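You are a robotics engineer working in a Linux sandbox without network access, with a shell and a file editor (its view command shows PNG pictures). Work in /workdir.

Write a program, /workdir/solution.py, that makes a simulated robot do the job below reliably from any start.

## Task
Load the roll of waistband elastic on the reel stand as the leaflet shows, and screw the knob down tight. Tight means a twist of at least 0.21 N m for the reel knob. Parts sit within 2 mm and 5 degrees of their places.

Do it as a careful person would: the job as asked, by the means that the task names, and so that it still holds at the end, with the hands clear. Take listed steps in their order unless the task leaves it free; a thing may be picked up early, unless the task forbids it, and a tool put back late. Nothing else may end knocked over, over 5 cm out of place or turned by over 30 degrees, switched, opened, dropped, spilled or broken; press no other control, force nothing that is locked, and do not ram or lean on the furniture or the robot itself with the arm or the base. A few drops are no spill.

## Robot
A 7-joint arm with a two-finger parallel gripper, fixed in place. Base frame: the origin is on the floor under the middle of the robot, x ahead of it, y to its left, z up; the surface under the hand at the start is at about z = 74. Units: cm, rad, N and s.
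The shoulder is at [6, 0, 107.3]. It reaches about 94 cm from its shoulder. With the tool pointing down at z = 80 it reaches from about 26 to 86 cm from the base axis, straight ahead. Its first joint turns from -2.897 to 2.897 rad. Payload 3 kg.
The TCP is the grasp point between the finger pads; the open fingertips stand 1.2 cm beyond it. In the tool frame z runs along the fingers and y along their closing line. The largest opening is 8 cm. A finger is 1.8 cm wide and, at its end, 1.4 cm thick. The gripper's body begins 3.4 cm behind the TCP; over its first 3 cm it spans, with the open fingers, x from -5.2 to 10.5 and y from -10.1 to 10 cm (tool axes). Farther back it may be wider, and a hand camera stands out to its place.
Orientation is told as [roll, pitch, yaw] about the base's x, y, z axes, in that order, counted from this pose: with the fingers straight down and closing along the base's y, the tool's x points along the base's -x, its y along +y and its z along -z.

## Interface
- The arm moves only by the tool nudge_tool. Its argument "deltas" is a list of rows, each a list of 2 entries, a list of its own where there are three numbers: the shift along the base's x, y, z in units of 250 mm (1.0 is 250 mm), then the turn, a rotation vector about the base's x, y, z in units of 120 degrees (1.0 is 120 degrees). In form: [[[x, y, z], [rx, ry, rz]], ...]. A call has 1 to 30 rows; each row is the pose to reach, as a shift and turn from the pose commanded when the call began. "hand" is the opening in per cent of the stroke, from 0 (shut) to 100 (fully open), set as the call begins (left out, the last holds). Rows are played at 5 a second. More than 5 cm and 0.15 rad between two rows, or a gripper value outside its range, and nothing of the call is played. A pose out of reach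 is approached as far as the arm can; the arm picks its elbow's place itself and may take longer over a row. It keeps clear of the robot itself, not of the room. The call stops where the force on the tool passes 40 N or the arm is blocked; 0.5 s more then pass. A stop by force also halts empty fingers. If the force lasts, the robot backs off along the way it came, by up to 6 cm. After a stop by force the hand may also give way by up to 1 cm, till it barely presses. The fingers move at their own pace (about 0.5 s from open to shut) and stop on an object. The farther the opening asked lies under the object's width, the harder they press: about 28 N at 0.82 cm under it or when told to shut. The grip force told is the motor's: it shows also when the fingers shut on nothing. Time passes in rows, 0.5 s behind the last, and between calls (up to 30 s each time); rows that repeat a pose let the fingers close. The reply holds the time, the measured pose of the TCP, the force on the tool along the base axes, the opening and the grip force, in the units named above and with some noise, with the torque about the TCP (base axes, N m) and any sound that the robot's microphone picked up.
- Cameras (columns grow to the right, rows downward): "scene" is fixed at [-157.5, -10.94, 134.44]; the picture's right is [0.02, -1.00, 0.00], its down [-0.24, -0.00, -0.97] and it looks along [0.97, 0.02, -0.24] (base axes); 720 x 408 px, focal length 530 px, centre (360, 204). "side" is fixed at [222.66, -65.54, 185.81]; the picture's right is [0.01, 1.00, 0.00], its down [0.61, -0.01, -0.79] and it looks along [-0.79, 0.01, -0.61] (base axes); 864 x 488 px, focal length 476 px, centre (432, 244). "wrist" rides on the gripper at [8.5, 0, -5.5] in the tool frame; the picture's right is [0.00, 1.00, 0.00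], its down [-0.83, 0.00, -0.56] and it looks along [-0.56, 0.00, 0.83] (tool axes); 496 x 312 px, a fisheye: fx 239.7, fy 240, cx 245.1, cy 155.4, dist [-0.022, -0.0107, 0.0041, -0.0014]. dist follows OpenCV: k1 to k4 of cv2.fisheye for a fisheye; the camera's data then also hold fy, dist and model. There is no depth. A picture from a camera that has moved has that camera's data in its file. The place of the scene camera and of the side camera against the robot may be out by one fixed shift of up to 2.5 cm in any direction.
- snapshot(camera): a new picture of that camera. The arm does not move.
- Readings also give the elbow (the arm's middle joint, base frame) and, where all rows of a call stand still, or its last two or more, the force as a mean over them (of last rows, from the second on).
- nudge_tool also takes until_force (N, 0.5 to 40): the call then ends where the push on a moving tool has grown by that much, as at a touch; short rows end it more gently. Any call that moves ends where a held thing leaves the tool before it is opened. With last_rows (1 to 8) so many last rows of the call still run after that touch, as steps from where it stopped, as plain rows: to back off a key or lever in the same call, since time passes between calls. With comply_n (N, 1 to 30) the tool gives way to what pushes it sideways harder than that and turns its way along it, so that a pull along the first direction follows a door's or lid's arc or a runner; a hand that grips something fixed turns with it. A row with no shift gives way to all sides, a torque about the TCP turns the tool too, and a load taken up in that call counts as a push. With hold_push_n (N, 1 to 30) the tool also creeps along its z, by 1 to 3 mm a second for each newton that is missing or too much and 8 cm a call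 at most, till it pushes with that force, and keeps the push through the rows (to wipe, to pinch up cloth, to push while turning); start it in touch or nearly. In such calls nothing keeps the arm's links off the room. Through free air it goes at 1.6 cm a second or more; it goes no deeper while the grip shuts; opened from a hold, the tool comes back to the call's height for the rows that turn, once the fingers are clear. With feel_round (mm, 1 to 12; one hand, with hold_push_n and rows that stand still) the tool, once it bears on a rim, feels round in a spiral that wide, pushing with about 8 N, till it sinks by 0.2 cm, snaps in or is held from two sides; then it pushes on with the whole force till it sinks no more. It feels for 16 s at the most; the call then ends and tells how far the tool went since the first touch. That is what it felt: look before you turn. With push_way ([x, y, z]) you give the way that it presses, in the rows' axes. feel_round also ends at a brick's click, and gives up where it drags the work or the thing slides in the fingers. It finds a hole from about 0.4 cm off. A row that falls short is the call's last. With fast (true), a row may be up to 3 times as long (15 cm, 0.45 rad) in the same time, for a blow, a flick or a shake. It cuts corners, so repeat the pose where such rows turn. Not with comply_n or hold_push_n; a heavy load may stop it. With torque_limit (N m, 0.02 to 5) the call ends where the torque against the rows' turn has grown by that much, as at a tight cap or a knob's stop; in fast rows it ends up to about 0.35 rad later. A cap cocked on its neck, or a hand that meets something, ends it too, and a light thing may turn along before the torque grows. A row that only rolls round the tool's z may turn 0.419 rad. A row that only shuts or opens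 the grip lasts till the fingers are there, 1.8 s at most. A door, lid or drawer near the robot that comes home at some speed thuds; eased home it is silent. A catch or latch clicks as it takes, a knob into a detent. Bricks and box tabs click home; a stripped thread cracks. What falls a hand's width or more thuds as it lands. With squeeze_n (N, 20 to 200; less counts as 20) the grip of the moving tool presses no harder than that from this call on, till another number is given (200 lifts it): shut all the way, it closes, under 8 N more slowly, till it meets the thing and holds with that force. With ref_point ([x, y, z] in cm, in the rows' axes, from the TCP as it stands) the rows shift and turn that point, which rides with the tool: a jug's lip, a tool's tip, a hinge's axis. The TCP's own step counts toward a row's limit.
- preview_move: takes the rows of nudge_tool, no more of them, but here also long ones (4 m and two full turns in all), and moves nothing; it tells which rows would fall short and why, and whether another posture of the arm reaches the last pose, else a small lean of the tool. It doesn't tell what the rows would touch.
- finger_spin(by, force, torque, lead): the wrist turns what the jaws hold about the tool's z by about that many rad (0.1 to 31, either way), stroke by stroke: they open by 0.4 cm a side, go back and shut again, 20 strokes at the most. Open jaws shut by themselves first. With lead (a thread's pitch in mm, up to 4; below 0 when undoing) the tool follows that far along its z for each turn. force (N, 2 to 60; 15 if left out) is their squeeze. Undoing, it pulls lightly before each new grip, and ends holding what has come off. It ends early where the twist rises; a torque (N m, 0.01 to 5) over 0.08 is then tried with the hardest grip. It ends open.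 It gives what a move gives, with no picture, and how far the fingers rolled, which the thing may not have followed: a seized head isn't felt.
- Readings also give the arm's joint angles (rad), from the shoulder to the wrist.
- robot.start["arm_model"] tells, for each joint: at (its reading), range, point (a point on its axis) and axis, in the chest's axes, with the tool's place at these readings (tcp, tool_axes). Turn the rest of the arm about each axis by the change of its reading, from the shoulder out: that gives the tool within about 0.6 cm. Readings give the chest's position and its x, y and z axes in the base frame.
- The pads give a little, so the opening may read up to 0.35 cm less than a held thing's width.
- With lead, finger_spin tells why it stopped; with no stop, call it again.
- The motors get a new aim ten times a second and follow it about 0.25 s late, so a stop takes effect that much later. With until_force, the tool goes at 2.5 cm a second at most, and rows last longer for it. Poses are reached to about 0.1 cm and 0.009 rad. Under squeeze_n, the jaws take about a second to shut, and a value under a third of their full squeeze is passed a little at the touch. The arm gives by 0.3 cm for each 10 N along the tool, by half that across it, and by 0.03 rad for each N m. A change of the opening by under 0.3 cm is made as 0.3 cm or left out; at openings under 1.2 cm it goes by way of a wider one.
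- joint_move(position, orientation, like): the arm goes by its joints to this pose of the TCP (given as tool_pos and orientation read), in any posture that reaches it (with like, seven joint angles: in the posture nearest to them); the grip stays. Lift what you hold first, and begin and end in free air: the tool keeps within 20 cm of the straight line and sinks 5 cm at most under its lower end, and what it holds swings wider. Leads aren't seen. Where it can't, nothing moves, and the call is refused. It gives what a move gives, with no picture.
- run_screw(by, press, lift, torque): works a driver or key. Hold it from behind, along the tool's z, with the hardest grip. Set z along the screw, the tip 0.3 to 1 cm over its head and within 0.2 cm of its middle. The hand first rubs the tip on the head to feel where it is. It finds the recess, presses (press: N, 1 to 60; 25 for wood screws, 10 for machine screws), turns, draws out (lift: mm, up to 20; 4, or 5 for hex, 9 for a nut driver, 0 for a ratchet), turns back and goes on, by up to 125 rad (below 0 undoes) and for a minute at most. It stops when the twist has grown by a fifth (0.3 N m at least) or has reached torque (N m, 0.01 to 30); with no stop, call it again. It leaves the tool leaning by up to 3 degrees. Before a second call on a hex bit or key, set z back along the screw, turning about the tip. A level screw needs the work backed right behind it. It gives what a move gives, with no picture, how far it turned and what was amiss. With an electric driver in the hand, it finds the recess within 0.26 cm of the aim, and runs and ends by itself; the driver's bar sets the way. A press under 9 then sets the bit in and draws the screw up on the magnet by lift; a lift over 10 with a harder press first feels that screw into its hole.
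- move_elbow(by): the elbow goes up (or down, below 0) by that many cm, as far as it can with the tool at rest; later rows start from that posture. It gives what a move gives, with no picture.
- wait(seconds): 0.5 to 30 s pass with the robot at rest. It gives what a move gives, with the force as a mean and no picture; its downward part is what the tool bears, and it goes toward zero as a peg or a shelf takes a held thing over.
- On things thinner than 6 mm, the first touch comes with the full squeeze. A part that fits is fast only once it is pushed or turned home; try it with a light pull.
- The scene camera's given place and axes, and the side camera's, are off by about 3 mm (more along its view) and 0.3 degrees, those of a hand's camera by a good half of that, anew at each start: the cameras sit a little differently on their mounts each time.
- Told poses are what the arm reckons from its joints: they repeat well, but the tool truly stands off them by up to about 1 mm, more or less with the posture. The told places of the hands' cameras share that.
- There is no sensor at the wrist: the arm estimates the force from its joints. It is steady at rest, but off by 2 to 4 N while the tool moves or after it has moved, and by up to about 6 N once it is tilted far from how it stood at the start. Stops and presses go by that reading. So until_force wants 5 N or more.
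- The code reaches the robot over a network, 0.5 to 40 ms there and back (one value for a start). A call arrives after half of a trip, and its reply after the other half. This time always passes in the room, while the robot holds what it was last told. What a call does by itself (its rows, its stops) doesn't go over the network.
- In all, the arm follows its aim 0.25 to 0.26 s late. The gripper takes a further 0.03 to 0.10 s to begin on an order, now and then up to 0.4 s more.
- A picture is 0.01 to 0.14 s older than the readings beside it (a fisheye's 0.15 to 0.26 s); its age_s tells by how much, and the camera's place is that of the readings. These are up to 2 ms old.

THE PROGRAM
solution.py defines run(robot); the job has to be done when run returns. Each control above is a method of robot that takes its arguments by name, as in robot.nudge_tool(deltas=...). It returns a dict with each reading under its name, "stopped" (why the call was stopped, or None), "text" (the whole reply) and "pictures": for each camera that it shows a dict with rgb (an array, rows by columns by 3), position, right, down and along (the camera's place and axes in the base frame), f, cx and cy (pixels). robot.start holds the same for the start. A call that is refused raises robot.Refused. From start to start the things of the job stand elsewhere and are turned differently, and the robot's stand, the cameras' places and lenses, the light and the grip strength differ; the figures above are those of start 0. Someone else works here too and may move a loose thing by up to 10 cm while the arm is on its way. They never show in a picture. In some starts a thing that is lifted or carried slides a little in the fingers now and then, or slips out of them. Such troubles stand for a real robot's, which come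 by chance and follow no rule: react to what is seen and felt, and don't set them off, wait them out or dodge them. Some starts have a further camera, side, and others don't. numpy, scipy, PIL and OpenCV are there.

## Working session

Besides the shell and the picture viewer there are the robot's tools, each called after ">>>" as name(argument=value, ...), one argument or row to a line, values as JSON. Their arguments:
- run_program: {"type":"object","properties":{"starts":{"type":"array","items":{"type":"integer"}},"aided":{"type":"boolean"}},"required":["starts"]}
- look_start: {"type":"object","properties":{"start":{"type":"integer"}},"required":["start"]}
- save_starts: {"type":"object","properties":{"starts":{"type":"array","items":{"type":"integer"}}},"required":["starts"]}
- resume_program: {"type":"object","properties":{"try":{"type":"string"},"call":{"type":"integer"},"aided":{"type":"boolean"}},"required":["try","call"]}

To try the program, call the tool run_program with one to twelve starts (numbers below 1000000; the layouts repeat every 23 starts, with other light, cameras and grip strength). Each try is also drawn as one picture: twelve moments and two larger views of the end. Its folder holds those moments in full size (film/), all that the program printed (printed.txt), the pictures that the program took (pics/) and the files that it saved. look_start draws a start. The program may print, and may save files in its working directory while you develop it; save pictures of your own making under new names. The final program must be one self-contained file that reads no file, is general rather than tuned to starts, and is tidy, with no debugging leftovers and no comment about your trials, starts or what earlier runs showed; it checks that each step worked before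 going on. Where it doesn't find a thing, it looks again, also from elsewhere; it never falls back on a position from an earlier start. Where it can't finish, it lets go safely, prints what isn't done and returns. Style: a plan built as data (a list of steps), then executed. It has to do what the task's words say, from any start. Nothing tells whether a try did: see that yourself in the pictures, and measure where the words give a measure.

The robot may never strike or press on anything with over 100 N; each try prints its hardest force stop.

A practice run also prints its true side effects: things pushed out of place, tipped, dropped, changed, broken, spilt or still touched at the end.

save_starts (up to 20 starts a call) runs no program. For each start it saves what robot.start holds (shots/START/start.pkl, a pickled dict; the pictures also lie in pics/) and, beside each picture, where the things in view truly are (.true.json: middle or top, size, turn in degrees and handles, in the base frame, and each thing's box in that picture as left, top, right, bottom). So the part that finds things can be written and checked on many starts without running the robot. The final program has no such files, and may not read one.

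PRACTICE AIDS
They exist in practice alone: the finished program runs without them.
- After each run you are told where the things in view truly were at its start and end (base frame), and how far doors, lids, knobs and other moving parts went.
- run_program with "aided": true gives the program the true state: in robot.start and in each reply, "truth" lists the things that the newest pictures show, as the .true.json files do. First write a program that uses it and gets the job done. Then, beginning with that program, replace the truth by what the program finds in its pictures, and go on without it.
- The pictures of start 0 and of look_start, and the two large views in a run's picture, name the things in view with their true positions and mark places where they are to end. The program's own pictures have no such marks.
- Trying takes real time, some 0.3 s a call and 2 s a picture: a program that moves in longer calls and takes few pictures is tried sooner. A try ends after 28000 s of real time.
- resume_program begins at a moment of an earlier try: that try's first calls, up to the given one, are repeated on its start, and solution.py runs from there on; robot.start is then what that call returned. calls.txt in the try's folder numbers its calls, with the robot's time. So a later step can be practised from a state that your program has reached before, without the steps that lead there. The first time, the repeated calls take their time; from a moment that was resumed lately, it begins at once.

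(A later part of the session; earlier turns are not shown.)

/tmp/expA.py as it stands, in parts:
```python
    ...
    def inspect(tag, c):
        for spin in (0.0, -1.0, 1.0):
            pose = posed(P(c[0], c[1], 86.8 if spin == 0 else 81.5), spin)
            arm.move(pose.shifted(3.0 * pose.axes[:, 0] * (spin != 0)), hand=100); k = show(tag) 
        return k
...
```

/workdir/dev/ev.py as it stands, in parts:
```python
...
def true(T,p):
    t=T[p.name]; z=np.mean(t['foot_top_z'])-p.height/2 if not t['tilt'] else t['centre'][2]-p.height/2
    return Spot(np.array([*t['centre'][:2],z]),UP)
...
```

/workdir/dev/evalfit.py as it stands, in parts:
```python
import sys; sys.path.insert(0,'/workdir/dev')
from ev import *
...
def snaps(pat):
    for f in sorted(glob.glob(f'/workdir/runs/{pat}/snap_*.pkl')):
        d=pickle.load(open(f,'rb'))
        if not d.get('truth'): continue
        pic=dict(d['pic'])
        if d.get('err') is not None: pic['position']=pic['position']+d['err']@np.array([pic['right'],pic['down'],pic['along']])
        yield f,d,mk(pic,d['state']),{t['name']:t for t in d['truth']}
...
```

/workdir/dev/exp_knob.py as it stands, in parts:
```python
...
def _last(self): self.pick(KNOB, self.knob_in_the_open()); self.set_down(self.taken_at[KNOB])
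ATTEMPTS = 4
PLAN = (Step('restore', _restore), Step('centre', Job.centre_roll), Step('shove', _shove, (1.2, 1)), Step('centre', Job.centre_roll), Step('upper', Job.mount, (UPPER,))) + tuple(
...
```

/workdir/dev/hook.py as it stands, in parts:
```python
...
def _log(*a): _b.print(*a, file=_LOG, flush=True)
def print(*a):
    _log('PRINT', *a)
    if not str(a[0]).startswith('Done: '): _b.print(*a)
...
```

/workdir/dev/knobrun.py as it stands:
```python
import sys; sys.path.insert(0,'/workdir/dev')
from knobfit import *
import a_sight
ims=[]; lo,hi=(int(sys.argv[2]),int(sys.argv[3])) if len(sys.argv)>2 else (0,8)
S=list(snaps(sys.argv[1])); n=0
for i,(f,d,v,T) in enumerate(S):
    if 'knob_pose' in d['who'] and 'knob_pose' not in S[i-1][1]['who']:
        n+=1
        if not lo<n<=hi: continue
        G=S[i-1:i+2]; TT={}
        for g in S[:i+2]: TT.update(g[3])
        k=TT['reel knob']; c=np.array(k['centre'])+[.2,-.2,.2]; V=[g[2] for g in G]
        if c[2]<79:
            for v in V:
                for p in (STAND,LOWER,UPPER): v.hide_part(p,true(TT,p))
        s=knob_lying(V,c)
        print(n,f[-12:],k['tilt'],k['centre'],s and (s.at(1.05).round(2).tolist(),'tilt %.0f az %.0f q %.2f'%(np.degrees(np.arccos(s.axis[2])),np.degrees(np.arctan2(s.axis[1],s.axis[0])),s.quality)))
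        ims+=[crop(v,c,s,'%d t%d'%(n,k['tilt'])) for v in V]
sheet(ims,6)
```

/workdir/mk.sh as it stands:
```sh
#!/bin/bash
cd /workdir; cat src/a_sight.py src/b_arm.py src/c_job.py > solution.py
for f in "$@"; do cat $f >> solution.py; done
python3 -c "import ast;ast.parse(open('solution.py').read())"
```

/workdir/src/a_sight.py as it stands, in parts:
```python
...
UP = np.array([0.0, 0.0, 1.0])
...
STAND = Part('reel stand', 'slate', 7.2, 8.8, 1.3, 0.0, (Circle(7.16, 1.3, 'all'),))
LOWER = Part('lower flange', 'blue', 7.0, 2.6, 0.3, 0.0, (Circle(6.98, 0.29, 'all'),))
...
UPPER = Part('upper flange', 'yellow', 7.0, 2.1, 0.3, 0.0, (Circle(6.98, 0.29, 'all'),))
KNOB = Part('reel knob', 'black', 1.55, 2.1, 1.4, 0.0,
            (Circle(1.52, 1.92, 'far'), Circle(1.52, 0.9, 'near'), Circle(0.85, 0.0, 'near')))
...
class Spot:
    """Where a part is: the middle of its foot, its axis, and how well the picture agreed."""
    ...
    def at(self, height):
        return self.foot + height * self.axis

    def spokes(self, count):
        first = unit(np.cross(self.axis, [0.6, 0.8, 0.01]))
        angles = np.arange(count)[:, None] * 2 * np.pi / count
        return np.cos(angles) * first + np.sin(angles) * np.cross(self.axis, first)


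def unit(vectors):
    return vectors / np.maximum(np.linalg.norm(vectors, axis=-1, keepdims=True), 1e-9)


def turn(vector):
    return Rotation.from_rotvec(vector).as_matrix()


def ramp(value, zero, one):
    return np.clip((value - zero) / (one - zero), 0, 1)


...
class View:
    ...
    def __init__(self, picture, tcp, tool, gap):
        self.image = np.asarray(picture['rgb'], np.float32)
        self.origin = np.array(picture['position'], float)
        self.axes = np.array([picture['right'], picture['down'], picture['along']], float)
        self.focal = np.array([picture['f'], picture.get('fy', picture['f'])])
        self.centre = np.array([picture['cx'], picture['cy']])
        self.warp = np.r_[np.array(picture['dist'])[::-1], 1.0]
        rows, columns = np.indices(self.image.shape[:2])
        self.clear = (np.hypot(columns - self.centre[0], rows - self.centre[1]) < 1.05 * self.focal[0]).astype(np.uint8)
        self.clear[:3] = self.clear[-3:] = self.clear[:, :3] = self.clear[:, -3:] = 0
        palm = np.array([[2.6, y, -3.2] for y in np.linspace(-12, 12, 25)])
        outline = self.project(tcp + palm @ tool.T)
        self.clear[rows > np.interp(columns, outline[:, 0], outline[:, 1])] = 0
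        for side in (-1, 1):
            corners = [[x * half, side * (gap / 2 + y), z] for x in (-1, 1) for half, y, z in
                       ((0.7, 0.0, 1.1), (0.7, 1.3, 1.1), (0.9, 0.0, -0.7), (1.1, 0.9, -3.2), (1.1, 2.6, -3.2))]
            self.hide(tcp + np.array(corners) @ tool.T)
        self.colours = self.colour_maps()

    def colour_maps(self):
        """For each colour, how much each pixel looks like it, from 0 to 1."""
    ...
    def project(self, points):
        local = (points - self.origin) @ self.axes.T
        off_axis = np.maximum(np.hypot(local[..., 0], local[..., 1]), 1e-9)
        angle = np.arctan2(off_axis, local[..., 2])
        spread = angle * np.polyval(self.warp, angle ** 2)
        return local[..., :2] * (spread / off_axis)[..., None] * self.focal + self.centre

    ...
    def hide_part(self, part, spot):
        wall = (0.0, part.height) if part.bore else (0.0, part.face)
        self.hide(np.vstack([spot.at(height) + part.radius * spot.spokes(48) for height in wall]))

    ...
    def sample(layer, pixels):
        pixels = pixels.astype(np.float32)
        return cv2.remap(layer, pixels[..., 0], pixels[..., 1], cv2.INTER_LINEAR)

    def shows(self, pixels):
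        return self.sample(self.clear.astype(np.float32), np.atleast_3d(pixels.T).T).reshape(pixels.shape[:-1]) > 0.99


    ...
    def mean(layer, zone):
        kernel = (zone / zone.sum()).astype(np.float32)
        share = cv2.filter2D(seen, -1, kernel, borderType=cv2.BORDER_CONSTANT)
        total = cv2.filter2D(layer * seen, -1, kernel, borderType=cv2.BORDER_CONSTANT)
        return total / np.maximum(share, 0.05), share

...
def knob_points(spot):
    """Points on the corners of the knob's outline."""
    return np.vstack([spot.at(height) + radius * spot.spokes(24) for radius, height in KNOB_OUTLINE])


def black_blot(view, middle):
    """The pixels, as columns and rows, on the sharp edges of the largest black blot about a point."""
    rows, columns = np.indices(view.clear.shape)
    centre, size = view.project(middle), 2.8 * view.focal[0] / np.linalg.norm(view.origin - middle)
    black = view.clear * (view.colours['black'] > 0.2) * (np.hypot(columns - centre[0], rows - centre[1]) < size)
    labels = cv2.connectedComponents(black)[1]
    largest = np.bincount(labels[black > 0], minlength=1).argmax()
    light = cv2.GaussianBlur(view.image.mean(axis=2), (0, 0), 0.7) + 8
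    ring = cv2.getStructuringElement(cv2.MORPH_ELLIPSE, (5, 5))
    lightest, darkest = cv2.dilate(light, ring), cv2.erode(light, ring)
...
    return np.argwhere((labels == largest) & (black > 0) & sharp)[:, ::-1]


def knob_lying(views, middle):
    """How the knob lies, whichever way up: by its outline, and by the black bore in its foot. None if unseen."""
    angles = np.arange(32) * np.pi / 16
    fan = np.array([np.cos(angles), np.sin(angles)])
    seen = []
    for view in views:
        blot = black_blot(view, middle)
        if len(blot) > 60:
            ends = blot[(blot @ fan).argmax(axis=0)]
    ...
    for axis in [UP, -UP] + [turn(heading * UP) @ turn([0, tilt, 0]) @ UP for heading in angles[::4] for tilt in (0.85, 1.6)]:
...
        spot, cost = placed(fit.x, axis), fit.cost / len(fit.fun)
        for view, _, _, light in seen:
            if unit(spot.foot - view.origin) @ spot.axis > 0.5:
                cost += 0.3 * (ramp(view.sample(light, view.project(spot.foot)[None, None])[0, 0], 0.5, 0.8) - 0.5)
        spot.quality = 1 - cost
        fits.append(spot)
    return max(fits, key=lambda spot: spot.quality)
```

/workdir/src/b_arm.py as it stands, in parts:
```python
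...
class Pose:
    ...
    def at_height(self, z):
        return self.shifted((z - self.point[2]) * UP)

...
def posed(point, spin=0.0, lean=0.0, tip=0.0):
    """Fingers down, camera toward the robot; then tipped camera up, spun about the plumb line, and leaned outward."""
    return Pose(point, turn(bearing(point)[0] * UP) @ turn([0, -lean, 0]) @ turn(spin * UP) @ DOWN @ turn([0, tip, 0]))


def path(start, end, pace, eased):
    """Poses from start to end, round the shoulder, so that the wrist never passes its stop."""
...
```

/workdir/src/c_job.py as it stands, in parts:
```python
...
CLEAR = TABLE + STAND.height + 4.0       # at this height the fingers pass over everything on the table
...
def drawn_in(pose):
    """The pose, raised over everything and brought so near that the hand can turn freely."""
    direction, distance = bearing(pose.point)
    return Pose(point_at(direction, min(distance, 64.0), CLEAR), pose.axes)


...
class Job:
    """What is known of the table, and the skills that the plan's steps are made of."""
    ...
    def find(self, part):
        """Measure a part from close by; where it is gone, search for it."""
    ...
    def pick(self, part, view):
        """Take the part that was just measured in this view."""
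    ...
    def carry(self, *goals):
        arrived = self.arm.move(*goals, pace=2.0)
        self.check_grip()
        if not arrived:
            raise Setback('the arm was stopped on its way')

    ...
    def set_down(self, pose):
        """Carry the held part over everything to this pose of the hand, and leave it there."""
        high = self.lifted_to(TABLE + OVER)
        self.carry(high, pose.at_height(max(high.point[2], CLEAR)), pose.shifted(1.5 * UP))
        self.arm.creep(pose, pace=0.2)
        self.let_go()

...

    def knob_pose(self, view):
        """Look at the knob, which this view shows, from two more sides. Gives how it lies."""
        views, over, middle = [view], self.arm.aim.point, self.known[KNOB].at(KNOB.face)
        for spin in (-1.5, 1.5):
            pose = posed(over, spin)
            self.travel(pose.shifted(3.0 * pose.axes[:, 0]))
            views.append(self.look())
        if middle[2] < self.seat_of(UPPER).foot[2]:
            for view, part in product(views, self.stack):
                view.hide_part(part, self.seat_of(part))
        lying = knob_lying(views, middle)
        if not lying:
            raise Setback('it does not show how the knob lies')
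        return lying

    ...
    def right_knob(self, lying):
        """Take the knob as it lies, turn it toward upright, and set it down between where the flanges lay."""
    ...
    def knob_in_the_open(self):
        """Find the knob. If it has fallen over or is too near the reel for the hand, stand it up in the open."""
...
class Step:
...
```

View /tmp/a.png

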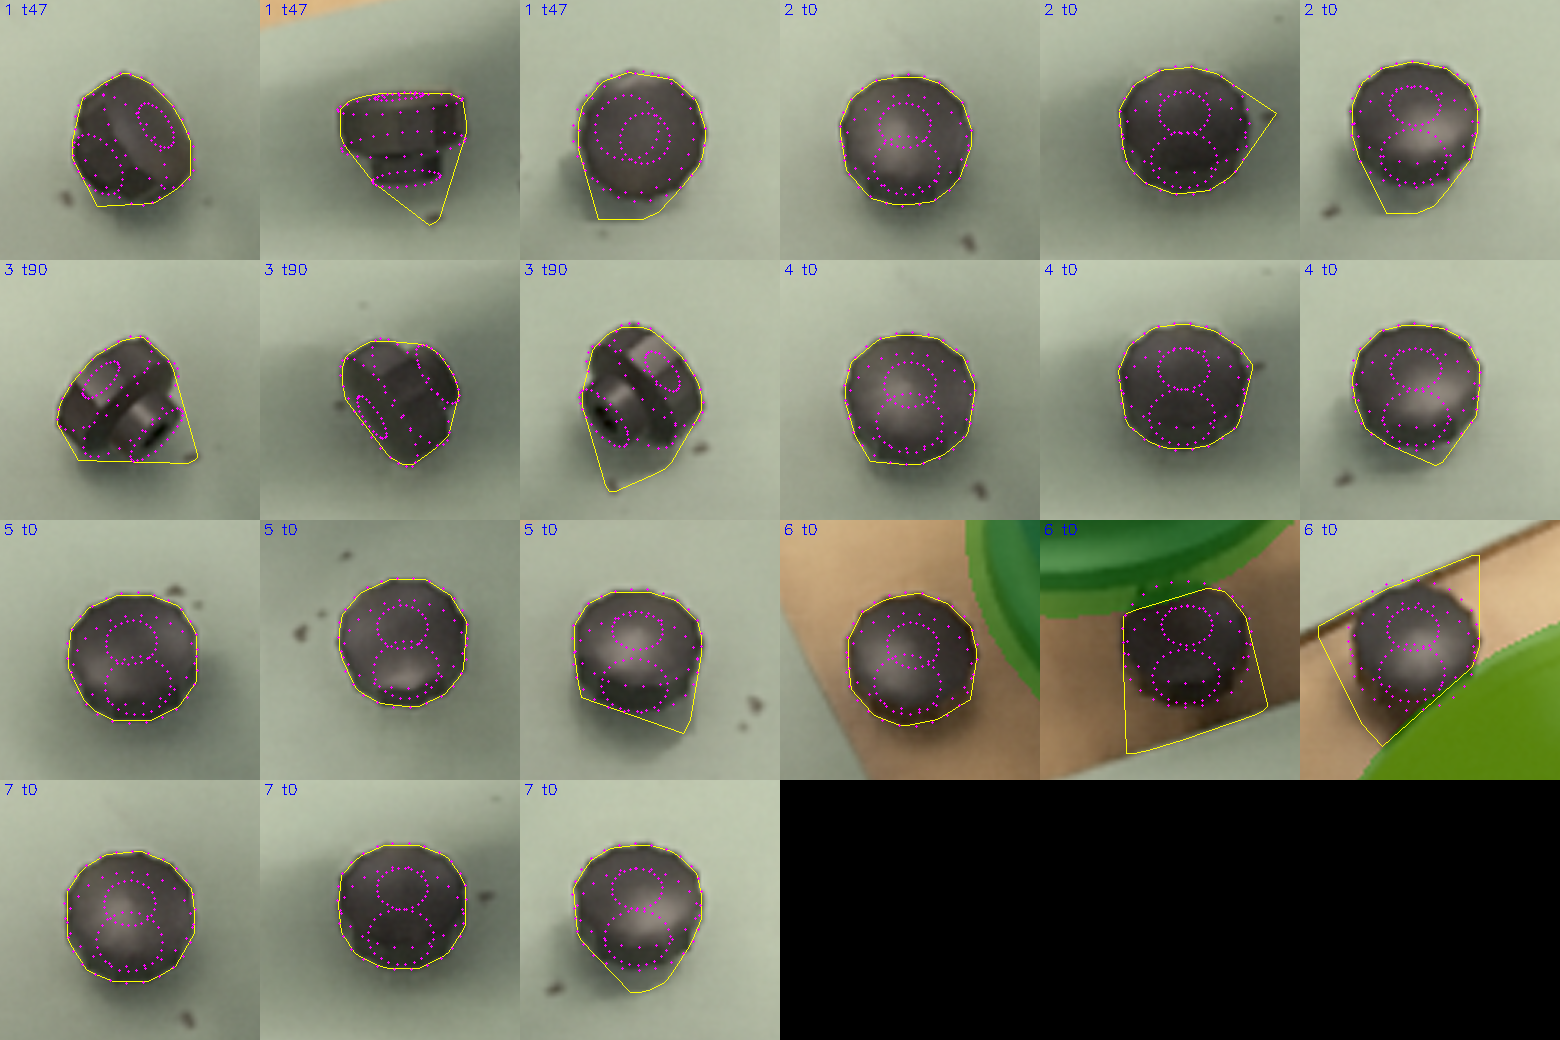

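```bash
cd /workdir && python3 - <<'E'
p='/workdir/src/a_sight.py'; s=open(p).read()
a=s.index('def black_blot'); b=s.index('def knob_lying')
s=s[:a]+'''def black_blot(view, middle):
    """The pixels, as columns and rows, on the sharp edges of the black blot about a point."""
    rows, columns = np.indices(view.clear.shape)
    centre, scale = view.project(middle), view.focal[0] / np.linalg.norm(view.origin - middle)
    distance = np.hypot(columns - centre[0], rows - centre[1]) / scale
    near = (distance < 2.8) & (view.clear > 0)
    light = cv2.GaussianBlur(view.image.mean(axis=2), (0, 0), 0.7) + 8
    ring = cv2.getStructuringElement(cv2.MORPH_ELLIPSE, (5, 5))
    lightest, darkest = cv2.dilate(light, ring), cv2.erode(light, ring)
    black = near & (light < 1.15 * np.percentile(light[distance < 1.3], 70))
    body = cv2.morphologyEx(black.astype(np.uint8), cv2.MORPH_OPEN, ring, iterations=2)
    sharp = (darkest < 0.62 * lightest) & (light < (lightest + darkest) / 2)
    return np.argwhere(near & sharp & (cv2.dilate(body, ring) > 0))[:, ::-1]


'''+s[b:]
open(p,'w').write(s)
E
python3 dev/knobfit.py | cut -c1-150; python3 dev/knobrun.py '018*' 0 1;  python3 dev/knobrun.py '019*' 0 10
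```

```text
015_start83 (34, 35, 36) 0 [53.5, -64.0, 75.8] (array([ 53.44, -63.89,  75.96]), np.float64(5.0), np.float64(0.87)) 1.0
015_start83 (35, 36) 0 [53.5, -64.0, 75.8] (array([ 53.43, -63.88,  76.02]), np.float64(4.0), np.float64(0.86)) 0.8
015_start83 (38, 39, 40) 180 [59.8, -62.5, 75.8] (array([ 59.7 , -62.48,  75.86]), np.float64(175.0), np.float64(1.31)) 0.9
015_start83 (40, 41) 180 [59.8, -62.5, 75.8] (array([ 59.7 , -62.47,  75.94]), np.float64(180.0), np.float64(1.22)) 0.8
015_start83 (42, 43, 44) 180 [59.8, -62.5, 75.8] (array([ 59.67, -62.47,  75.91]), np.float64(176.0), np.float64(1.27)) 0.9
016_start5 (1, 2, 3) 0 [75.1, -9.1, 75.8] (array([75.04, -8.9 , 75.77]), np.float64(1.0), np.float64(0.92)) 0.8
016_start5 (10, 11, 12) 47 [76.6, -6.0, 76.1] None 0.0
1 snap_022.pkl 0 [55.5, -63.6, 75.8] ([55.44, -63.62, 75.83], 'tilt 0 az -109 q 0.74')
1 snap_015.pkl 47 [60.2, -21.9, 76.1] ([60.12, -21.92, 76.09], 'tilt 46 az -100 q 0.84')
2 snap_018.pkl 0 [62.6, -19.4, 75.8] ([62.5, -19.36, 75.78], 'tilt 4 az -110 q 0.70')
3 snap_024.pkl 90 [58.7, -18.9, 76.4] ([58.56, -18.92, 76.38], 'tilt 91 az 22 q 0.75')
4 snap_027.pkl 0 [62.4, -19.0, 75.8] ([62.3, -19.06, 75.81], 'tilt 4 az -101 q 0.69')
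5 snap_033.pkl 0 [57.4, -56.7, 75.8] ([57.27, -56.73, 75.85], 'tilt 2 az 153 q 0.79')
6 snap_039.pkl 0 [65.3, -30.1, 75.0] ([65.29, -30.07, 75.23], 'tilt 34 az -163 q 0.70')
7 snap_042.pkl 0 [62.5, -19.4, 75.8] ([62.43, -19.47, 75.8], 'tilt 4 az -115 q 0.72')
```

View /tmp/a.png

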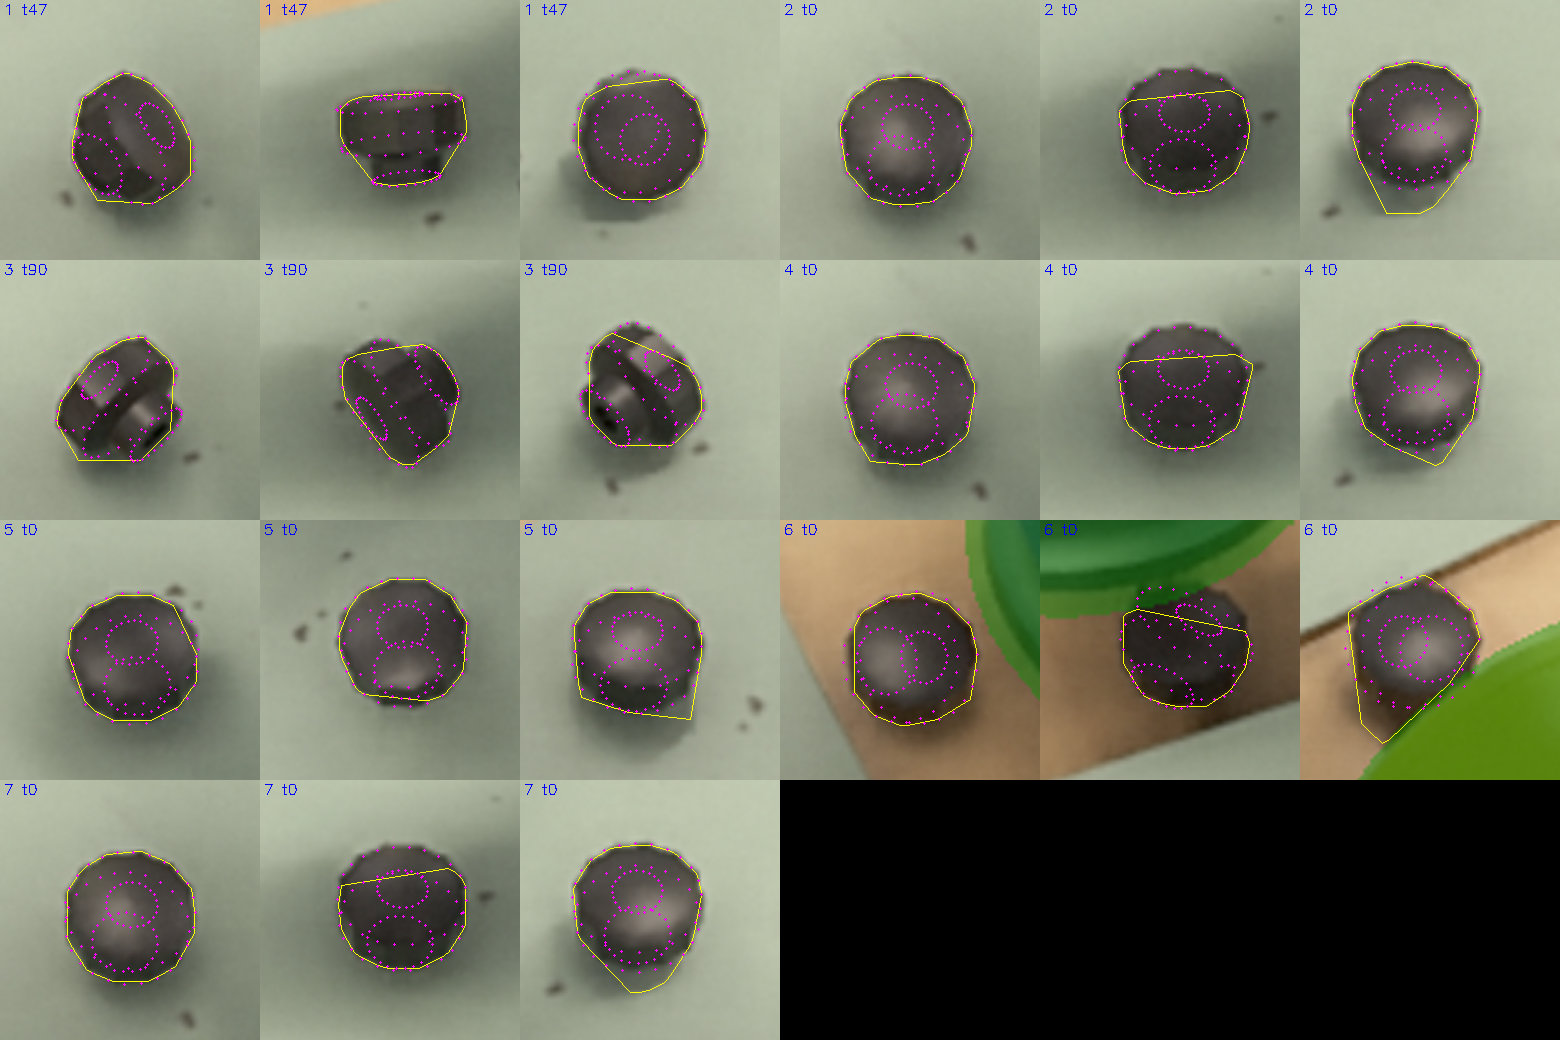

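```bash
cd /workdir && cat > dev/knobcmp.py <<'E'
import sys; sys.path.insert(0,'/workdir/dev')
from evalfit import *
import a_sight as A, inspect
src=inspect.getsource(A.knob_lying).replace("return max(fits, key=lambda spot: spot.quality)","return fits"); exec(src,A.__dict__)
def make(kind,ratio=0.62,k=1.4):
    def blot(view,middle):
        rows,columns=np.indices(view.clear.shape)
        centre,scale=view.project(middle),view.focal[0]/np.linalg.norm(view.origin-middle)
        distance=np.hypot(columns-centre[0],rows-centre[1])/scale
        near=(distance<2.6)&(view.clear>0)
        light=cv2.GaussianBlur(view.image.mean(axis=2),(0,0),0.7)+8
        ring=cv2.getStructuringElement(cv2.MORPH_ELLIPSE,(5,5))
        lightest,darkest=cv2.dilate(light,ring),cv2.erode(light,ring)
        sharp=near&(darkest<ratio*lightest)&(light<(lightest+darkest)/2)
        if kind=='A':
            black=(near&(view.colours['black']>.2)).astype(np.uint8); L=cv2.connectedComponents(black)[1]; keep=(L==np.bincount(L[black>0],minlength=1).argmax())&(black>0)
        if kind=='B':
            black=(near&(view.colours['black']>.2)).astype(np.uint8); keep=cv2.dilate(cv2.morphologyEx(black,cv2.MORPH_OPEN,ring,iterations=2),np.ones((3,3)))>0
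        if kind=='C':
            black=(near&(light<k*np.percentile(light[distance<1.3],70))).astype(np.uint8); keep=cv2.dilate(cv2.morphologyEx(black,cv2.MORPH_OPEN,ring,iterations=2),ring)>0
        if kind=='D':
            _,L,st,_=cv2.connectedComponentsWithStats(sharp.astype(np.uint8)); keep=(st[:,2:4].max(1)>scale)[L]
        if kind=='E':
            sharp&=darkest<k*np.percentile(light[distance<1.3],50)
            _,L,st,_=cv2.connectedComponentsWithStats(sharp.astype(np.uint8)); keep=(st[:,2:4].max(1)>scale)[L]
        return np.argwhere(sharp&keep)[:,::-1]
    return blot
cases=[]
for pat in sys.argv[1:]:
    S=list(snaps(pat)); n=0
    for i,(f,d,v,T) in enumerate(S):
        if 'knob_pose' in d['who'] and 'knob_pose' not in S[i-1][1]['who']:
            n+=1
            if pat.startswith('018') and n>1: break
            TT={}
            for g in S[:i+2]: TT.update(g[3])
            V=[g[2] for g in S[i-1:i+2]]; k=TT['reel knob']
            if k['centre'][2]<79:
                for v in V:
                    for p in (STAND,LOWER,UPPER): v.hide_part(p,true(TT,p))
            cases.append((V,k))
S={int(f[-7:-4]):(v,T) for f,d,v,T in snaps('015_start83')}; cases+=[([S[i][0] for i in g],S[g[0]][1]['reel knob']) for g in ((35,36),(40,41))]
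S={int(f[-7:-4]):(v,T) for f,d,v,T in snaps('016_start5')}; cases+=[([S[i][0] for i in g],S[g[0]][1]['reel knob']) for g in ((1,2,3),)]
print('true',[k['tilt'] for V,k in cases])
for name,b in (('A',make('A')),('B',make('B')),('C1.4',make('C')),('D',make('D')),('D.55',make('D',.55)),('E1.4',make('E',.62,1.4)),('E1.2',make('E',.65,1.2))):
    A.black_blot=b; row=[]
    for V,k in cases:
        F=A.knob_lying(V,np.array(k['centre'])+[.3,-.2,.3]); t=lambda s:np.degrees(np.arccos(s.axis[2]))
        good=max([s.quality for s in F if abs(t(s)-k['tilt'])<18]+[-9]); bad=max(s.quality for s in F if abs(t(s)-k['tilt'])>=25)
        row.append('%.2f/%+.2f'%(good,good-bad))
    print('%-5s'%name,*row,flush=True)
E
python3 dev/knobcmp.py '018*' '019*'
```

```text
true [0, 47, 0, 90, 0, 0, 0, 0, 0, 180, 0]
A     0.79/+0.12 0.51/+0.08 0.78/+0.13 0.51/+0.19 0.80/+0.13 0.78/+0.11 0.14/+0.03 0.81/+0.14 0.90/+0.11 1.22/+0.17 0.93/+0.22
B     0.79/+0.12 0.51/+0.08 0.78/+0.13 0.51/+0.20 0.80/+0.13 0.77/+0.11 0.39/+0.04 0.81/+0.14 0.90/+0.11 1.22/+0.17 0.93/+0.21
C1.4  0.78/+0.11 0.69/+0.09 0.78/+0.13 0.49/+0.15 0.80/+0.13 0.77/+0.11 0.48/+0.05 0.81/+0.14 0.90/+0.11 1.22/+0.17 0.93/+0.21
D     0.84/+0.12 0.70/+0.09 0.92/+0.13 0.81/+0.28 0.90/+0.15 0.79/+0.11 0.11/+0.03 0.86/+0.13 0.90/+0.11 1.22/+0.12 0.52/+0.11
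D.55  0.90/+0.12 0.87/+0.21 0.90/+0.12 0.86/+0.28 0.90/+0.13 0.90/+0.11 0.13/+0.01 0.91/+0.13 0.86/+0.09 1.19/+0.30 0.92/+0.21
E1.4  0.84/+0.12 0.70/+0.10 0.91/+0.14 0.84/+0.28 0.90/+0.14 0.79/+0.11 0.22/+0.03 0.85/+0.14 0.90/+0.11 1.22/+0.11 0.93/+0.21
E1.2  0.82/+0.11 0.85/+0.11 0.87/+0.11 0.84/+0.29 0.83/+0.10 0.81/+0.10 0.28/+0.06 0.83/+0.10 0.91/+0.09 1.22/+0.13 0.93/+0.21
```

```bash
cd /workdir && python3 - <<'E'
p='/workdir/src/a_sight.py'; s=open(p).read()
a=s.index('def black_blot')
s=s[:a]+'''def dark_edges(view, middle):
    """The pixels, as columns and rows, on the sharp edges of the dark thing about a point. Specks are left out."""
    rows, columns = np.indices(view.clear.shape)
    centre, scale = view.project(middle), view.focal[0] / np.linalg.norm(view.origin - middle)
    distance = np.hypot(columns - centre[0], rows - centre[1]) / scale
    light = cv2.GaussianBlur(view.image.mean(axis=2), (0, 0), 0.7) + 8
    ring = cv2.getStructuringElement(cv2.MORPH_ELLIPSE, (5, 5))
    lightest, darkest = cv2.dilate(light, ring), cv2.erode(light, ring)
    dark = darkest < np.minimum(0.6 * lightest, 1.3 * np.median(light[distance < 1.3]))
    edges = view.clear * (dark & (light < (lightest + darkest) / 2) & (distance < 2.6))
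    _, labels, boxes, _ = cv2.connectedComponentsWithStats(edges)
    return np.argwhere(edges * (boxes[:, 2:4].max(axis=1) > scale)[labels])[:, ::-1]


def knob_lying(views, middle):
    """How the knob lies, whichever way up: by its outline, and by the black bore in its foot. None if unseen."""
    angles = np.arange(32) * np.pi / 16
    fan = np.array([np.cos(angles), np.sin(angles)])
    outlines = []
    for view in views:
        edges = dark_edges(view, middle)
        if len(edges) > 60:
            ends = edges[(edges @ fan).argmax(axis=0)]
            light = cv2.GaussianBlur(view.image.mean(axis=2), (0, 0), 1.0)
            outlines.append((view, np.sum(ends * fan.T, axis=1) + 0.4, view.shows(ends + 2 * fan.T),
                             light / np.median(light[edges[:, 1], edges[:, 0]])))
    if len(outlines) < 2:
        return None

    def placed(x, axis):
        axis = unit(axis + x[3:] @ Spot(middle, axis).spokes(4)[:2])
        return Spot(middle + x[:3] - KNOB.face * axis, axis)

    def misses(x, axis):
        points = knob_points(placed(x, axis))
        return np.concatenate([((view.project(points) @ fan).max(axis=0) - reach)[shown]
                               for view, reach, shown, _ in outlines] + [x[:3], 8 * x[3:]])

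    fallen = [turn(heading * UP) @ turn([0, tilt, 0]) @ UP for heading in angles[::4] for tilt in (0.85, 1.6)]
    fits = []
    for axis in [UP, -UP] + fallen:
        fit = least_squares(misses, np.zeros(5), args=(axis,), loss='cauchy', max_nfev=25)
        spot, cost = placed(fit.x, axis), fit.cost / len(fit.fun)
        for view, _, _, light in outlines:
            if unit(spot.foot - view.origin) @ spot.axis > 0.5:
                cost += 0.3 * (ramp(view.sample(light, view.project(spot.foot)[None, None])[0, 0], 0.5, 0.8) - 0.5)
        fits.append((cost, spot))
    return min(fits, key=lambda fit: fit[0])[1]
'''
open(p,'w').write(s)
p='/workdir/dev/knobfit.py'; s=open(p).read(); open(p,'w').write(s.replace('black_blot','dark_edges'))
p='/workdir/dev/exp_knob.py'; s=open(p).read()
s=s[:s.index('ATTEMPTS = 4')]+'''def _flip(self):
    self.spin = 0.0
    l = self.knob_pose(self.find(KNOB)); _log('PRINT flipping')
    if abs(l.axis[2]) < 0.3: self.right_knob(Spot(l.at(2.8), -l.axis))
def _lean(self, tip, x, y, z, spin):
    self.pick(KNOB, self.knob_in_the_open()); _log('PRINT upright and taken')
    pose = posed(np.array([x, y, z], float), spin, tip=np.radians(tip))
    self.carry(self.arm.aim.at_height(CLEAR), drawn_in(self.arm.aim), drawn_in(pose)); self.set_down(pose)
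ATTEMPTS = 4
PLAN = (Step('restore', _restore), Step('upper', Job.mount, (UPPER,)), Step('topple', _topple, (0.8, 72, 22, -1.3, 1)), Step('flip', _flip),
        Step('on the reel', _lean, (50, 62.0, -37.0, 82.0, 1.57)), Step('fasten', Job.start_knob))
'''
open(p,'w').write(s)
E
python3 dev/knobfit.py | cut -c1-150; python3 dev/knobrun.py '019*' 0 10; ./mk.sh dev/hook.py dev/exp_knob.py
```

```text
015_start83 (34, 35, 36) 0 [53.5, -64.0, 75.8] (array([ 53.43, -63.94,  75.94]), np.float64(4.0), 0.0) 0.9
015_start83 (35, 36) 0 [53.5, -64.0, 75.8] (array([ 53.43, -63.92,  76.  ]), np.float64(3.0), 0.0) 0.8
015_start83 (38, 39, 40) 180 [59.8, -62.5, 75.8] (array([ 59.7 , -62.47,  75.86]), np.float64(176.0), 0.0) 0.8
015_start83 (40, 41) 180 [59.8, -62.5, 75.8] (array([ 59.7 , -62.46,  75.95]), np.float64(179.0), 0.0) 0.8
015_start83 (42, 43, 44) 180 [59.8, -62.5, 75.8] (array([ 59.67, -62.47,  75.92]), np.float64(178.0), 0.0) 0.9
016_start5 (1, 2, 3) 0 [75.1, -9.1, 75.8] (array([75.03, -8.91, 75.79]), np.float64(0.0), 0.0) 0.8
016_start5 (10, 11, 12) 47 [76.6, -6.0, 76.1] None 0.0
1 snap_015.pkl 47 [60.2, -21.9, 76.1] ([60.13, -21.92, 76.1], 'tilt 45 az -100 q 0.00')
2 snap_018.pkl 0 [62.6, -19.4, 75.8] ([62.49, -19.38, 75.8], 'tilt 2 az -96 q 0.00')
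3 snap_024.pkl 90 [58.7, -18.9, 76.4] ([58.55, -18.93, 76.4], 'tilt 92 az 21 q 0.00')
4 snap_027.pkl 0 [62.4, -19.0, 75.8] ([62.29, -19.06, 75.82], 'tilt 3 az -98 q 0.00')
5 snap_033.pkl 0 [57.4, -56.7, 75.8] ([57.28, -56.73, 75.85], 'tilt 2 az 137 q 0.00')
6 snap_039.pkl 0 [65.3, -30.1, 75.0] ([65.15, -30.12, 75.11], 'tilt 2 az 156 q 0.00')
7 snap_042.pkl 0 [62.5, -19.4, 75.8] ([62.43, -19.48, 75.82], 'tilt 3 az -109 q 0.00')
```

```bash
cd /workdir && python3 - <<'E'
p='/workdir/src/a_sight.py'; s=open(p).read()
s=s.replace('''            light = cv2.GaussianBlur(view.image.mean(axis=2), (0, 0), 1.0)
            outlines.append((view, np.sum(ends * fan.T, axis=1) + 0.4, view.shows(ends + 2 * fan.T),
                             light / np.median(light[edges[:, 1], edges[:, 0]])))
''','''            outlines.append((view, np.sum(ends * fan.T, axis=1) + 0.4, view.shows(ends + 2 * fan.T)))
''').replace("for view, reach, shown, _ in outlines]","for view, reach, shown in outlines]")
s=s.replace('''        for view, _, _, light in outlines:
            if unit(spot.foot - view.origin) @ spot.axis > 0.5:
                cost += 0.3 * (ramp(view.sample(light, view.project(spot.foot)[None, None])[0, 0], 0.5, 0.8) - 0.5)
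''','''        for view, *_ in outlines:
            if unit(spot.foot - view.origin) @ spot.axis > 0.5:
                bore_and_rim = view.project(np.vstack([spot.foot, spot.foot + 0.65 * spot.spokes(8)]))
                shades = view.sample(view.light, bore_and_rim[None])[0]
                cost += 0.3 * (ramp(shades[0] / np.median(shades[1:]), 0.55, 0.85) - 0.5)
''')
s=s.replace('''    light = cv2.GaussianBlur(view.image.mean(axis=2), (0, 0), 0.7) + 8
    ring =''','''    light, ring = view.light,''').replace("light, ring = view.light, cv2","light, ring = view.light, cv2")
s=s.replace('''        self.colours = self.colour_maps()
''','''        self.light = cv2.GaussianBlur(self.image.mean(axis=2), (0, 0), 0.7) + 8
        self.colours = self.colour_maps()
''')
open(p,'w').write(s)
E
grep -n "light, ring" src/a_sight.py; sed -i 's/^src=.*/src=inspect.getsource(A.knob_lying).replace("return min(fits, key=lambda fit: fit[0])[1]","return [Spot(s.foot,s.axis,1-c) for c,s in fits]"); exec(src,A.__dict__)/; s/^for name,b in .*/for name,b in (("now",A.dark_edges),):/; s/A.black_blot=b/A.dark_edges=b/' dev/knobcmp.py; python3 dev/knobcmp.py '018*' '019*'; ./mk.sh dev/hook.py dev/exp_knob.py
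```

```text
268:    light, ring = view.light, cv2.getStructuringElement(cv2.MORPH_ELLIPSE, (5, 5))
269:    lightest, darkest = cv2.dilate(light, ring), cv2.erode(light, ring)
true [0, 47, 0, 90, 0, 0, 0, 0, 0, 180, 0]
now   0.86/+0.12 0.85/+0.20 0.90/+0.13 0.85/+0.28 0.84/+0.11 0.88/+0.11 0.24/+0.01 0.83/+0.16 0.88/+0.10 1.22/+0.22 0.93/+0.21
```

>>> resume_program(
  try="017_start1002",
  call=72,
  aided=true,
)

```text
start 1002: the program ran to its end; ended at 375 s after 111 calls; force stops 1, the hardest at 40 N; side effects: none; picture: runs/020_start1002/film.png
truly, at the start (base frame, cm): reel stand middle [64.8, -40.4, 78.4], turned -168.0 degrees; lower flange middle [54.5, -19.5, 76.1], turned -90.0 degrees; reel core middle [53.8, -55.6, 76.0], turned -90.0 degrees; elastic roll middle [70.4, -61.1, 76.0], turned -58.0 degrees; upper flange middle [70.5, -19.5, 75.8], turned -90.0 degrees; reel knob middle [55.3, -63.7, 75.8], turned -53.0 degrees
truly, at the end (base frame, cm): reel stand middle [64.9, -40.5, 78.4], turned -168.0 degrees; lower flange middle [64.9, -40.5, 78.3], turned -108.0 degrees; reel core middle [64.8, -40.6, 78.5], turned -78.0 degrees; elastic roll middle [64.8, -40.6, 78.5], turned -56.0 degrees; upper flange middle [64.8, -40.5, 80.8], turned -110.0 degrees; reel knob middle [64.9, -40.5, 83.6], turned -140.0 degrees; elastic board middle [61.3, -59.2, 74.4], turned -90.0 degrees; flange board middle [62.5, -19.5, 74.4], turned -90.0 degrees; leaflet middle [89.5, -39.5, 87.3], turned -90.0 degrees
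```

```bash
cd /workdir; grep -h "PRINT\|LYING\|STOP" runs/020*/log.txt | cut -c1-330; grep -B9 -A6 "STOP.*40" runs/020*/log.txt | grep -v "^snap" | cut -c1-230 | head -30; python3 dev/knobrun.py '020*' 0 10 >/dev/null
```

```text
PRINT Done: restore.
PRINT Done: upper.
PRINT upright and taken
PRINT toppled 0.8 72
PRINT Done: topple.
   LYING (array([ 55.39, -19.58,  76.07]), 'tilt 44', 'az -135', 'q 0.00') true ([55.5, -19.5, 76.1], 47, 117.0)
PRINT flipping
PRINT Done: flip.
   LYING (array([ 55.39, -19.58,  76.08]), 'tilt 43', 'az -135', 'q 0.00') true ([55.5, -19.5, 76.1], 47, 117.0)
   LYING (array([ 62.46, -19.38,  75.81]), 'tilt 2', 'az -119', 'q 0.00') true ([62.5, -19.4, 75.8], 0, 140.0)
PRINT upright and taken
259.7 creep<set_down<_lean 9 {'until_force': 7} [61.89, -36.87, 81.98] [0.003, 0.876, 0.983] F [0.7, 2.3, -0.5] Mz 0.32 gap 3.1 STOP stopped in row 9: the force on the tool passed its limit at 40 N (the readings are from after the stop); the commanded pose is now the measured one {'stops so far': '1, the hardest at 40 N', 'stopp
PRINT Done: on the reel.
   LYING (array([ 60.79, -38.45,  81.14]), 'tilt 2', 'az 16', 'q 0.00') true ([60.8, -38.4, 81.1], 0, 179.0)
   LYING (array([ 62.35, -19.7 ,  75.83]), 'tilt 2', 'az -122', 'q 0.00') true ([62.4, -19.7, 75.8], 0, 56.0)
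347.0 creep<lower<start_knob 15 {'until_force': 7} [64.83, -40.39, 84.49] [0.004, -0.002, -0.6] F [-0.5, 1.9, 0.3] Mz 0.08 gap 3.06 STOP stopped in row 11: the force on the tool changed by as much as was asked; the commanded pose now lies on the row's line, as far along as the tool got {'stops so far': '1, the hardest at 40 N', 
357.6 feel_for_hole<start_knob<carry_out 3 {'hold_push_n': 5, 'feel_round': 4} [64.86, -40.38, 84.49] [0.0, -0.007, -0.608] F [-0.4, 1.9, -0.8] Mz 0.09 gap 3.06 STOP stopped in row 3: it sank and bears again, or is held from two sides; the commanded pose is now the measured one {'the tool went since the first touch': [0.03, 0.01
PRINT Done: fasten.
   fit reel knob confirm 1 [ 62.44 -19.36  74.81] tilt [-0.21  0.27] q 0.68 moved [-0.01  0.03  0.01] err [-0.07  0.05  0.01]
   fit reel knob confirm 3 [ 62.45 -19.37  74.8 ] tilt [0.03 0.06] q 0.71 moved [ 0.01  0.01 -0.  ] err [-0.05  0.03  0.  ]
248.1 shut<pick<_lean 3 {'hand': 0} [62.45, -19.34, 76.55] [-0.003, 0.0, -0.328] F [-0.7, 0.1, 0.0] Mz 0.28 gap 3.1  
PRINT upright and taken
254.6 carry<_lean<carry_out 30 {} [59.43, -35.24, 86.79] [0.002, 0.871, 0.983] F [0.4, 1.3, 1.7] Mz 0.16 gap 3.1  
      TRUE reel knob [59.1, -35.7, 86.3] tilt 50 yaw -155.0 [84.1, 88.6] in hand [-0.01  0.02  0.75]
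255.3 carry<_lean<carry_out 1 {} [59.43, -35.24, 86.78] [0.002, 0.871, 0.983] F [0.4, 1.2, 1.7] Mz 0.16 gap 3.1  
257.2 carry<set_down<_lean 7 {} [62.01, -36.93, 83.48] [-0.002, 0.874, 0.984] F [-1.0, 3.3, 2.8] Mz 0.5 gap 3.1  
      TRUE reel knob [61.7, -37.4, 83.0] tilt 50 yaw -155.0 [80.7, 85.3] in hand [-0.01 -0.    0.74]
259.7 creep<set_down<_lean 9 {'until_force': 7} [61.89, -36.87, 81.98] [0.003, 0.876, 0.983] F [0.7, 2.3, -0.5] Mz 0.32 gap 3.1 STOP stopped in row 9: the force on the tool passed its limit at 40 N (the readings are from after the
      TRUE upper flange [64.9, -40.4, 80.8] tilt 0 yaw -100.0 [79.8, 81.9] 
      TRUE reel knob [61.6, -37.3, 81.5] tilt 50 yaw -155.0 [79.2, 83.8] in hand [-0.04  0.    0.71]
260.6 open_to<let_go<set_down 1 {'hand': 53.75} [61.72, -36.67, 81.98] [0.007, 0.876, 0.983] F [-8.0, 7.0, 3.2] Mz 0.26 gap 4.1  {'stops so far': '1, the hardest at 40 N'}
      TRUE reel knob [62.0, -37.1, 81.5] tilt 47 yaw -156.0 [79.2, 83.7] 
262.2 let_go<set_down<_lean 5 {} [61.91, -36.93, 88.84] [0.003, 0.876, 0.983] F [1.6, 1.8, 0.0] Mz 0.31 gap 4.28  {'stops so far': '1, the hardest at 40 N'}
      TRUE elastic roll [64.8, -40.6, 78.5] tilt 0 yaw -56.0 [77.3, 79.8] 
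--
   fit reel knob <genexpr> 1 [ 64.65 -40.41  84.24] tilt [-0.24 -0.09] q 0.69 moved [-0.   -0.04  0.03] err [-0.05  0.09  0.04]
   fit reel knob <genexpr> 1 [ 64.65 -40.41  84.24] tilt [-0.25 -0.09] q 0.68 moved [-0.   -0.03  0.03] err [-0.05  0.09  0.04]
   fit upper flange track_stand 1 [ 64.81 -40.54  79.76] tilt [-0.01  0.03] q 1.00 moved [ 0.14 -0.09  0.  ] err [-0.09 -0.03 -0.04]
344.2 carry<line_up<start_knob 3 {} [64.81, -40.42, 85.04] [0.004, -0.002, -0.6] F [-0.7, 1.7, -0.3] Mz 0.08 gap 3.06  {'stops so far': '1, the hardest at 40 N'}
      TRUE reel knob [64.9, -40.5, 84.3] tilt 0 yaw 41.0 [83.2, 85.3] in hand [-0.12 -0.02  0.74]
   fit reel knob <genexpr> 1 [ 64.81 -40.47  83.21] tilt [-0.24 -0.09] q 0.72 moved [-0.01 -0.02 -0.04] err [-0.1   0.03  0.01]
   fit reel knob <genexpr> 1 [ 64.81 -40.47  83.21] tilt [-0.24 -0.09] q 0.72 moved [-0.01 -0.02 -0.04] err [-0.1   0.03  0.01]
   fit upper flange track_stand 1 [ 64.83 -40.54  79.76] tilt [0.   0.03] q 1.00 moved [ 0.02 -0.   -0.  ] err [-0.07 -0.04 -0.04]
347.0 creep<lower<start_knob 15 {'until_force': 7} [64.83, -40.39, 84.49] [0.004, -0.002, -0.6] F [-0.5, 1.9, 0.3] Mz 0.08 gap 3.06 STOP stopped in row 11: the force on the tool changed by as much as was asked; the commanded pose 
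      TRUE reel knob [64.9, -40.5, 83.7] tilt 0 yaw 40.0 [82.6, 84.7] in hand [-0.12 -0.05  0.79]
357.6 feel_for_hole<start_knob<carry_out 3 {'hold_push_n': 5, 'feel_round': 4} [64.86, -40.38, 84.49] [0.0, -0.007, -0.608] F [-0.4, 1.9, -0.8] Mz 0.09 gap 3.06 STOP stopped in row 3: it sank and bears again, or is held from two s
374.6 screw<start_knob<carry_out 0 {'by': 3.14, 'force': 15, 'torque': 0.3, 'lead': 1.25} [64.85, -40.41, 84.45] [-0.004, -0.009, -0.609] F [-0.3, 1.0, 2.0] Mz 0.0 gap 4.75  {'stops so far': '1, the hardest at 40 N', 'fingers roll
PRINT Done: fasten.
```

View /tmp/a.png

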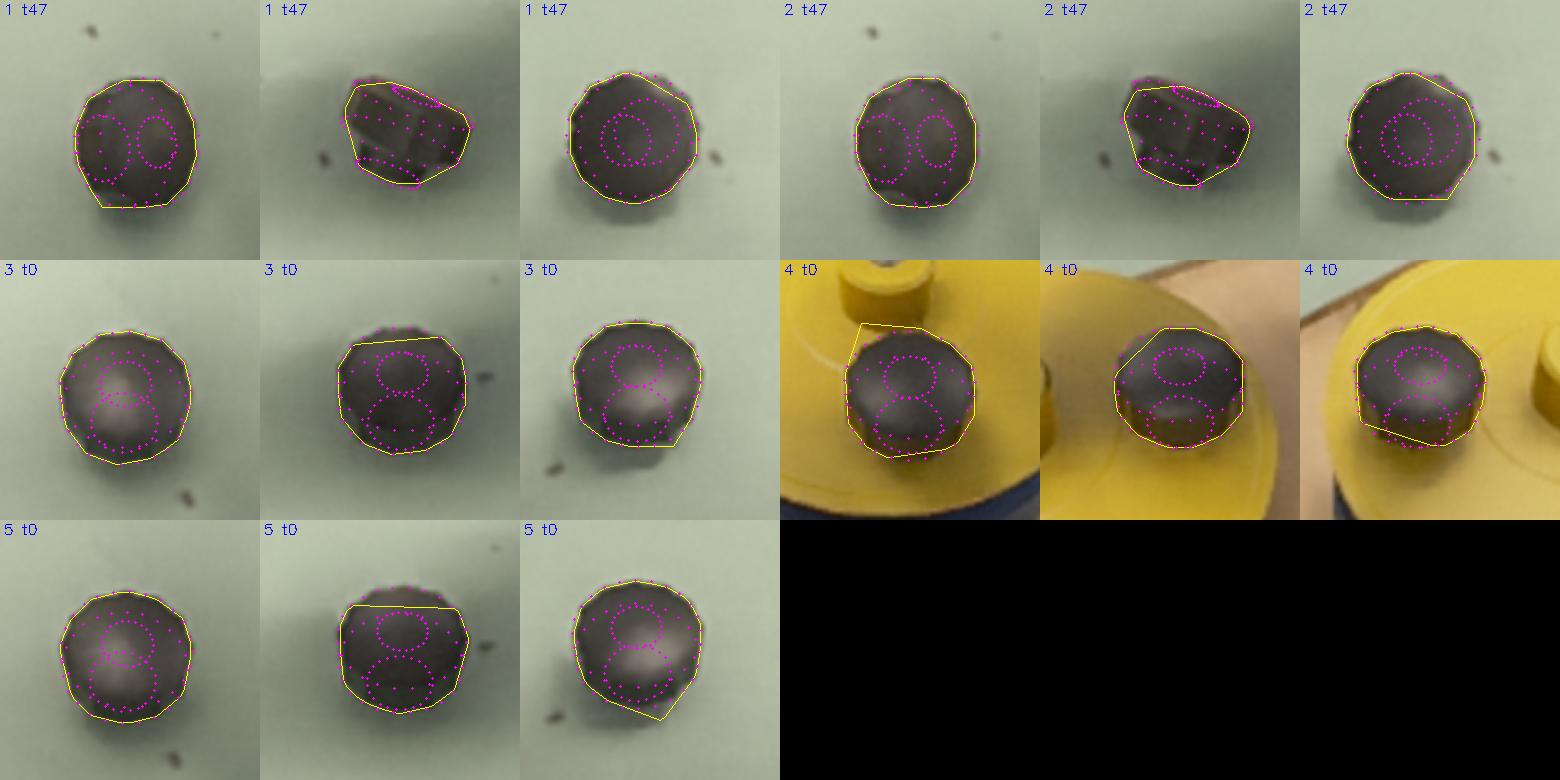

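```bash
cd /workdir && grep -n "left the tool\|PRINT Try\|camera error" runs/015_start83/log.txt | cut -c1-200 | head -5; grep "fit upper flange track_stand" runs/015_start83/log.txt | tail -1 | cut -c1-120;  grep "TRUE.*flange \[" runs/015_start83/log.txt | head -3; awk '$2>135 && $2<175' runs/015_start83/calls.txt | tr '\n' ';'
```

```text
226:135.1 carry<bring_over_stand<start_knob 23 {} [57.51, -53.68, 80.92] [0.024, -0.028, -1.718] F [-1.5, -0.7, 0.5] Mz -0.03 gap 0.0 STOP stopped in row 9: the held thing left the tool; the commanded
228:PRINT Trying again: the reel knob is not in the jaws.
272:PRINT Trying again: the fingers met something on the way to the reel knob.
298:PRINT Trying again: the fingers met something on the way to the reel knob.
324:PRINT Trying again: the fingers met something on the way to the reel knob.
      TRUE lower flange [50.8, -20.7, 76.1] tilt 0 yaw -171.0 [74.8, 77.4] 
      TRUE upper flange [70.5, -19.5, 75.8] tilt 0 yaw -90.0 [74.8, 76.9] 
      TRUE lower flange [62.5, -39.1, 85.6] tilt 0 yaw 180.0 [84.2, 86.9] in hand [-0.1  -0.    1.08]
90 135.1 s nudge_tool;91 136.0 s nudge_tool;92 137.1 s nudge_tool;93 140.6 s nudge_tool;94 140.7 s snapshot;95 142.9 s nudge_tool;96 142.9 s snapshot;97 145.7 s nudge_tool;98 145.7 s snapshot;99 151.7 s nudge_tool;100 151.7 s snapshot;101 155.0 s nudge_tool;102 155.9 s nudge_tool;103 156.9 s nudge_tool;104 162.4 s nudge_tool;105 162.4 s snapshot;106 165.1 s nudge_tool;107 165.1 s snapshot;108 171.0 s nudge_tool;109 171.0 s snapshot;110 174.2 s nudge_tool;
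```

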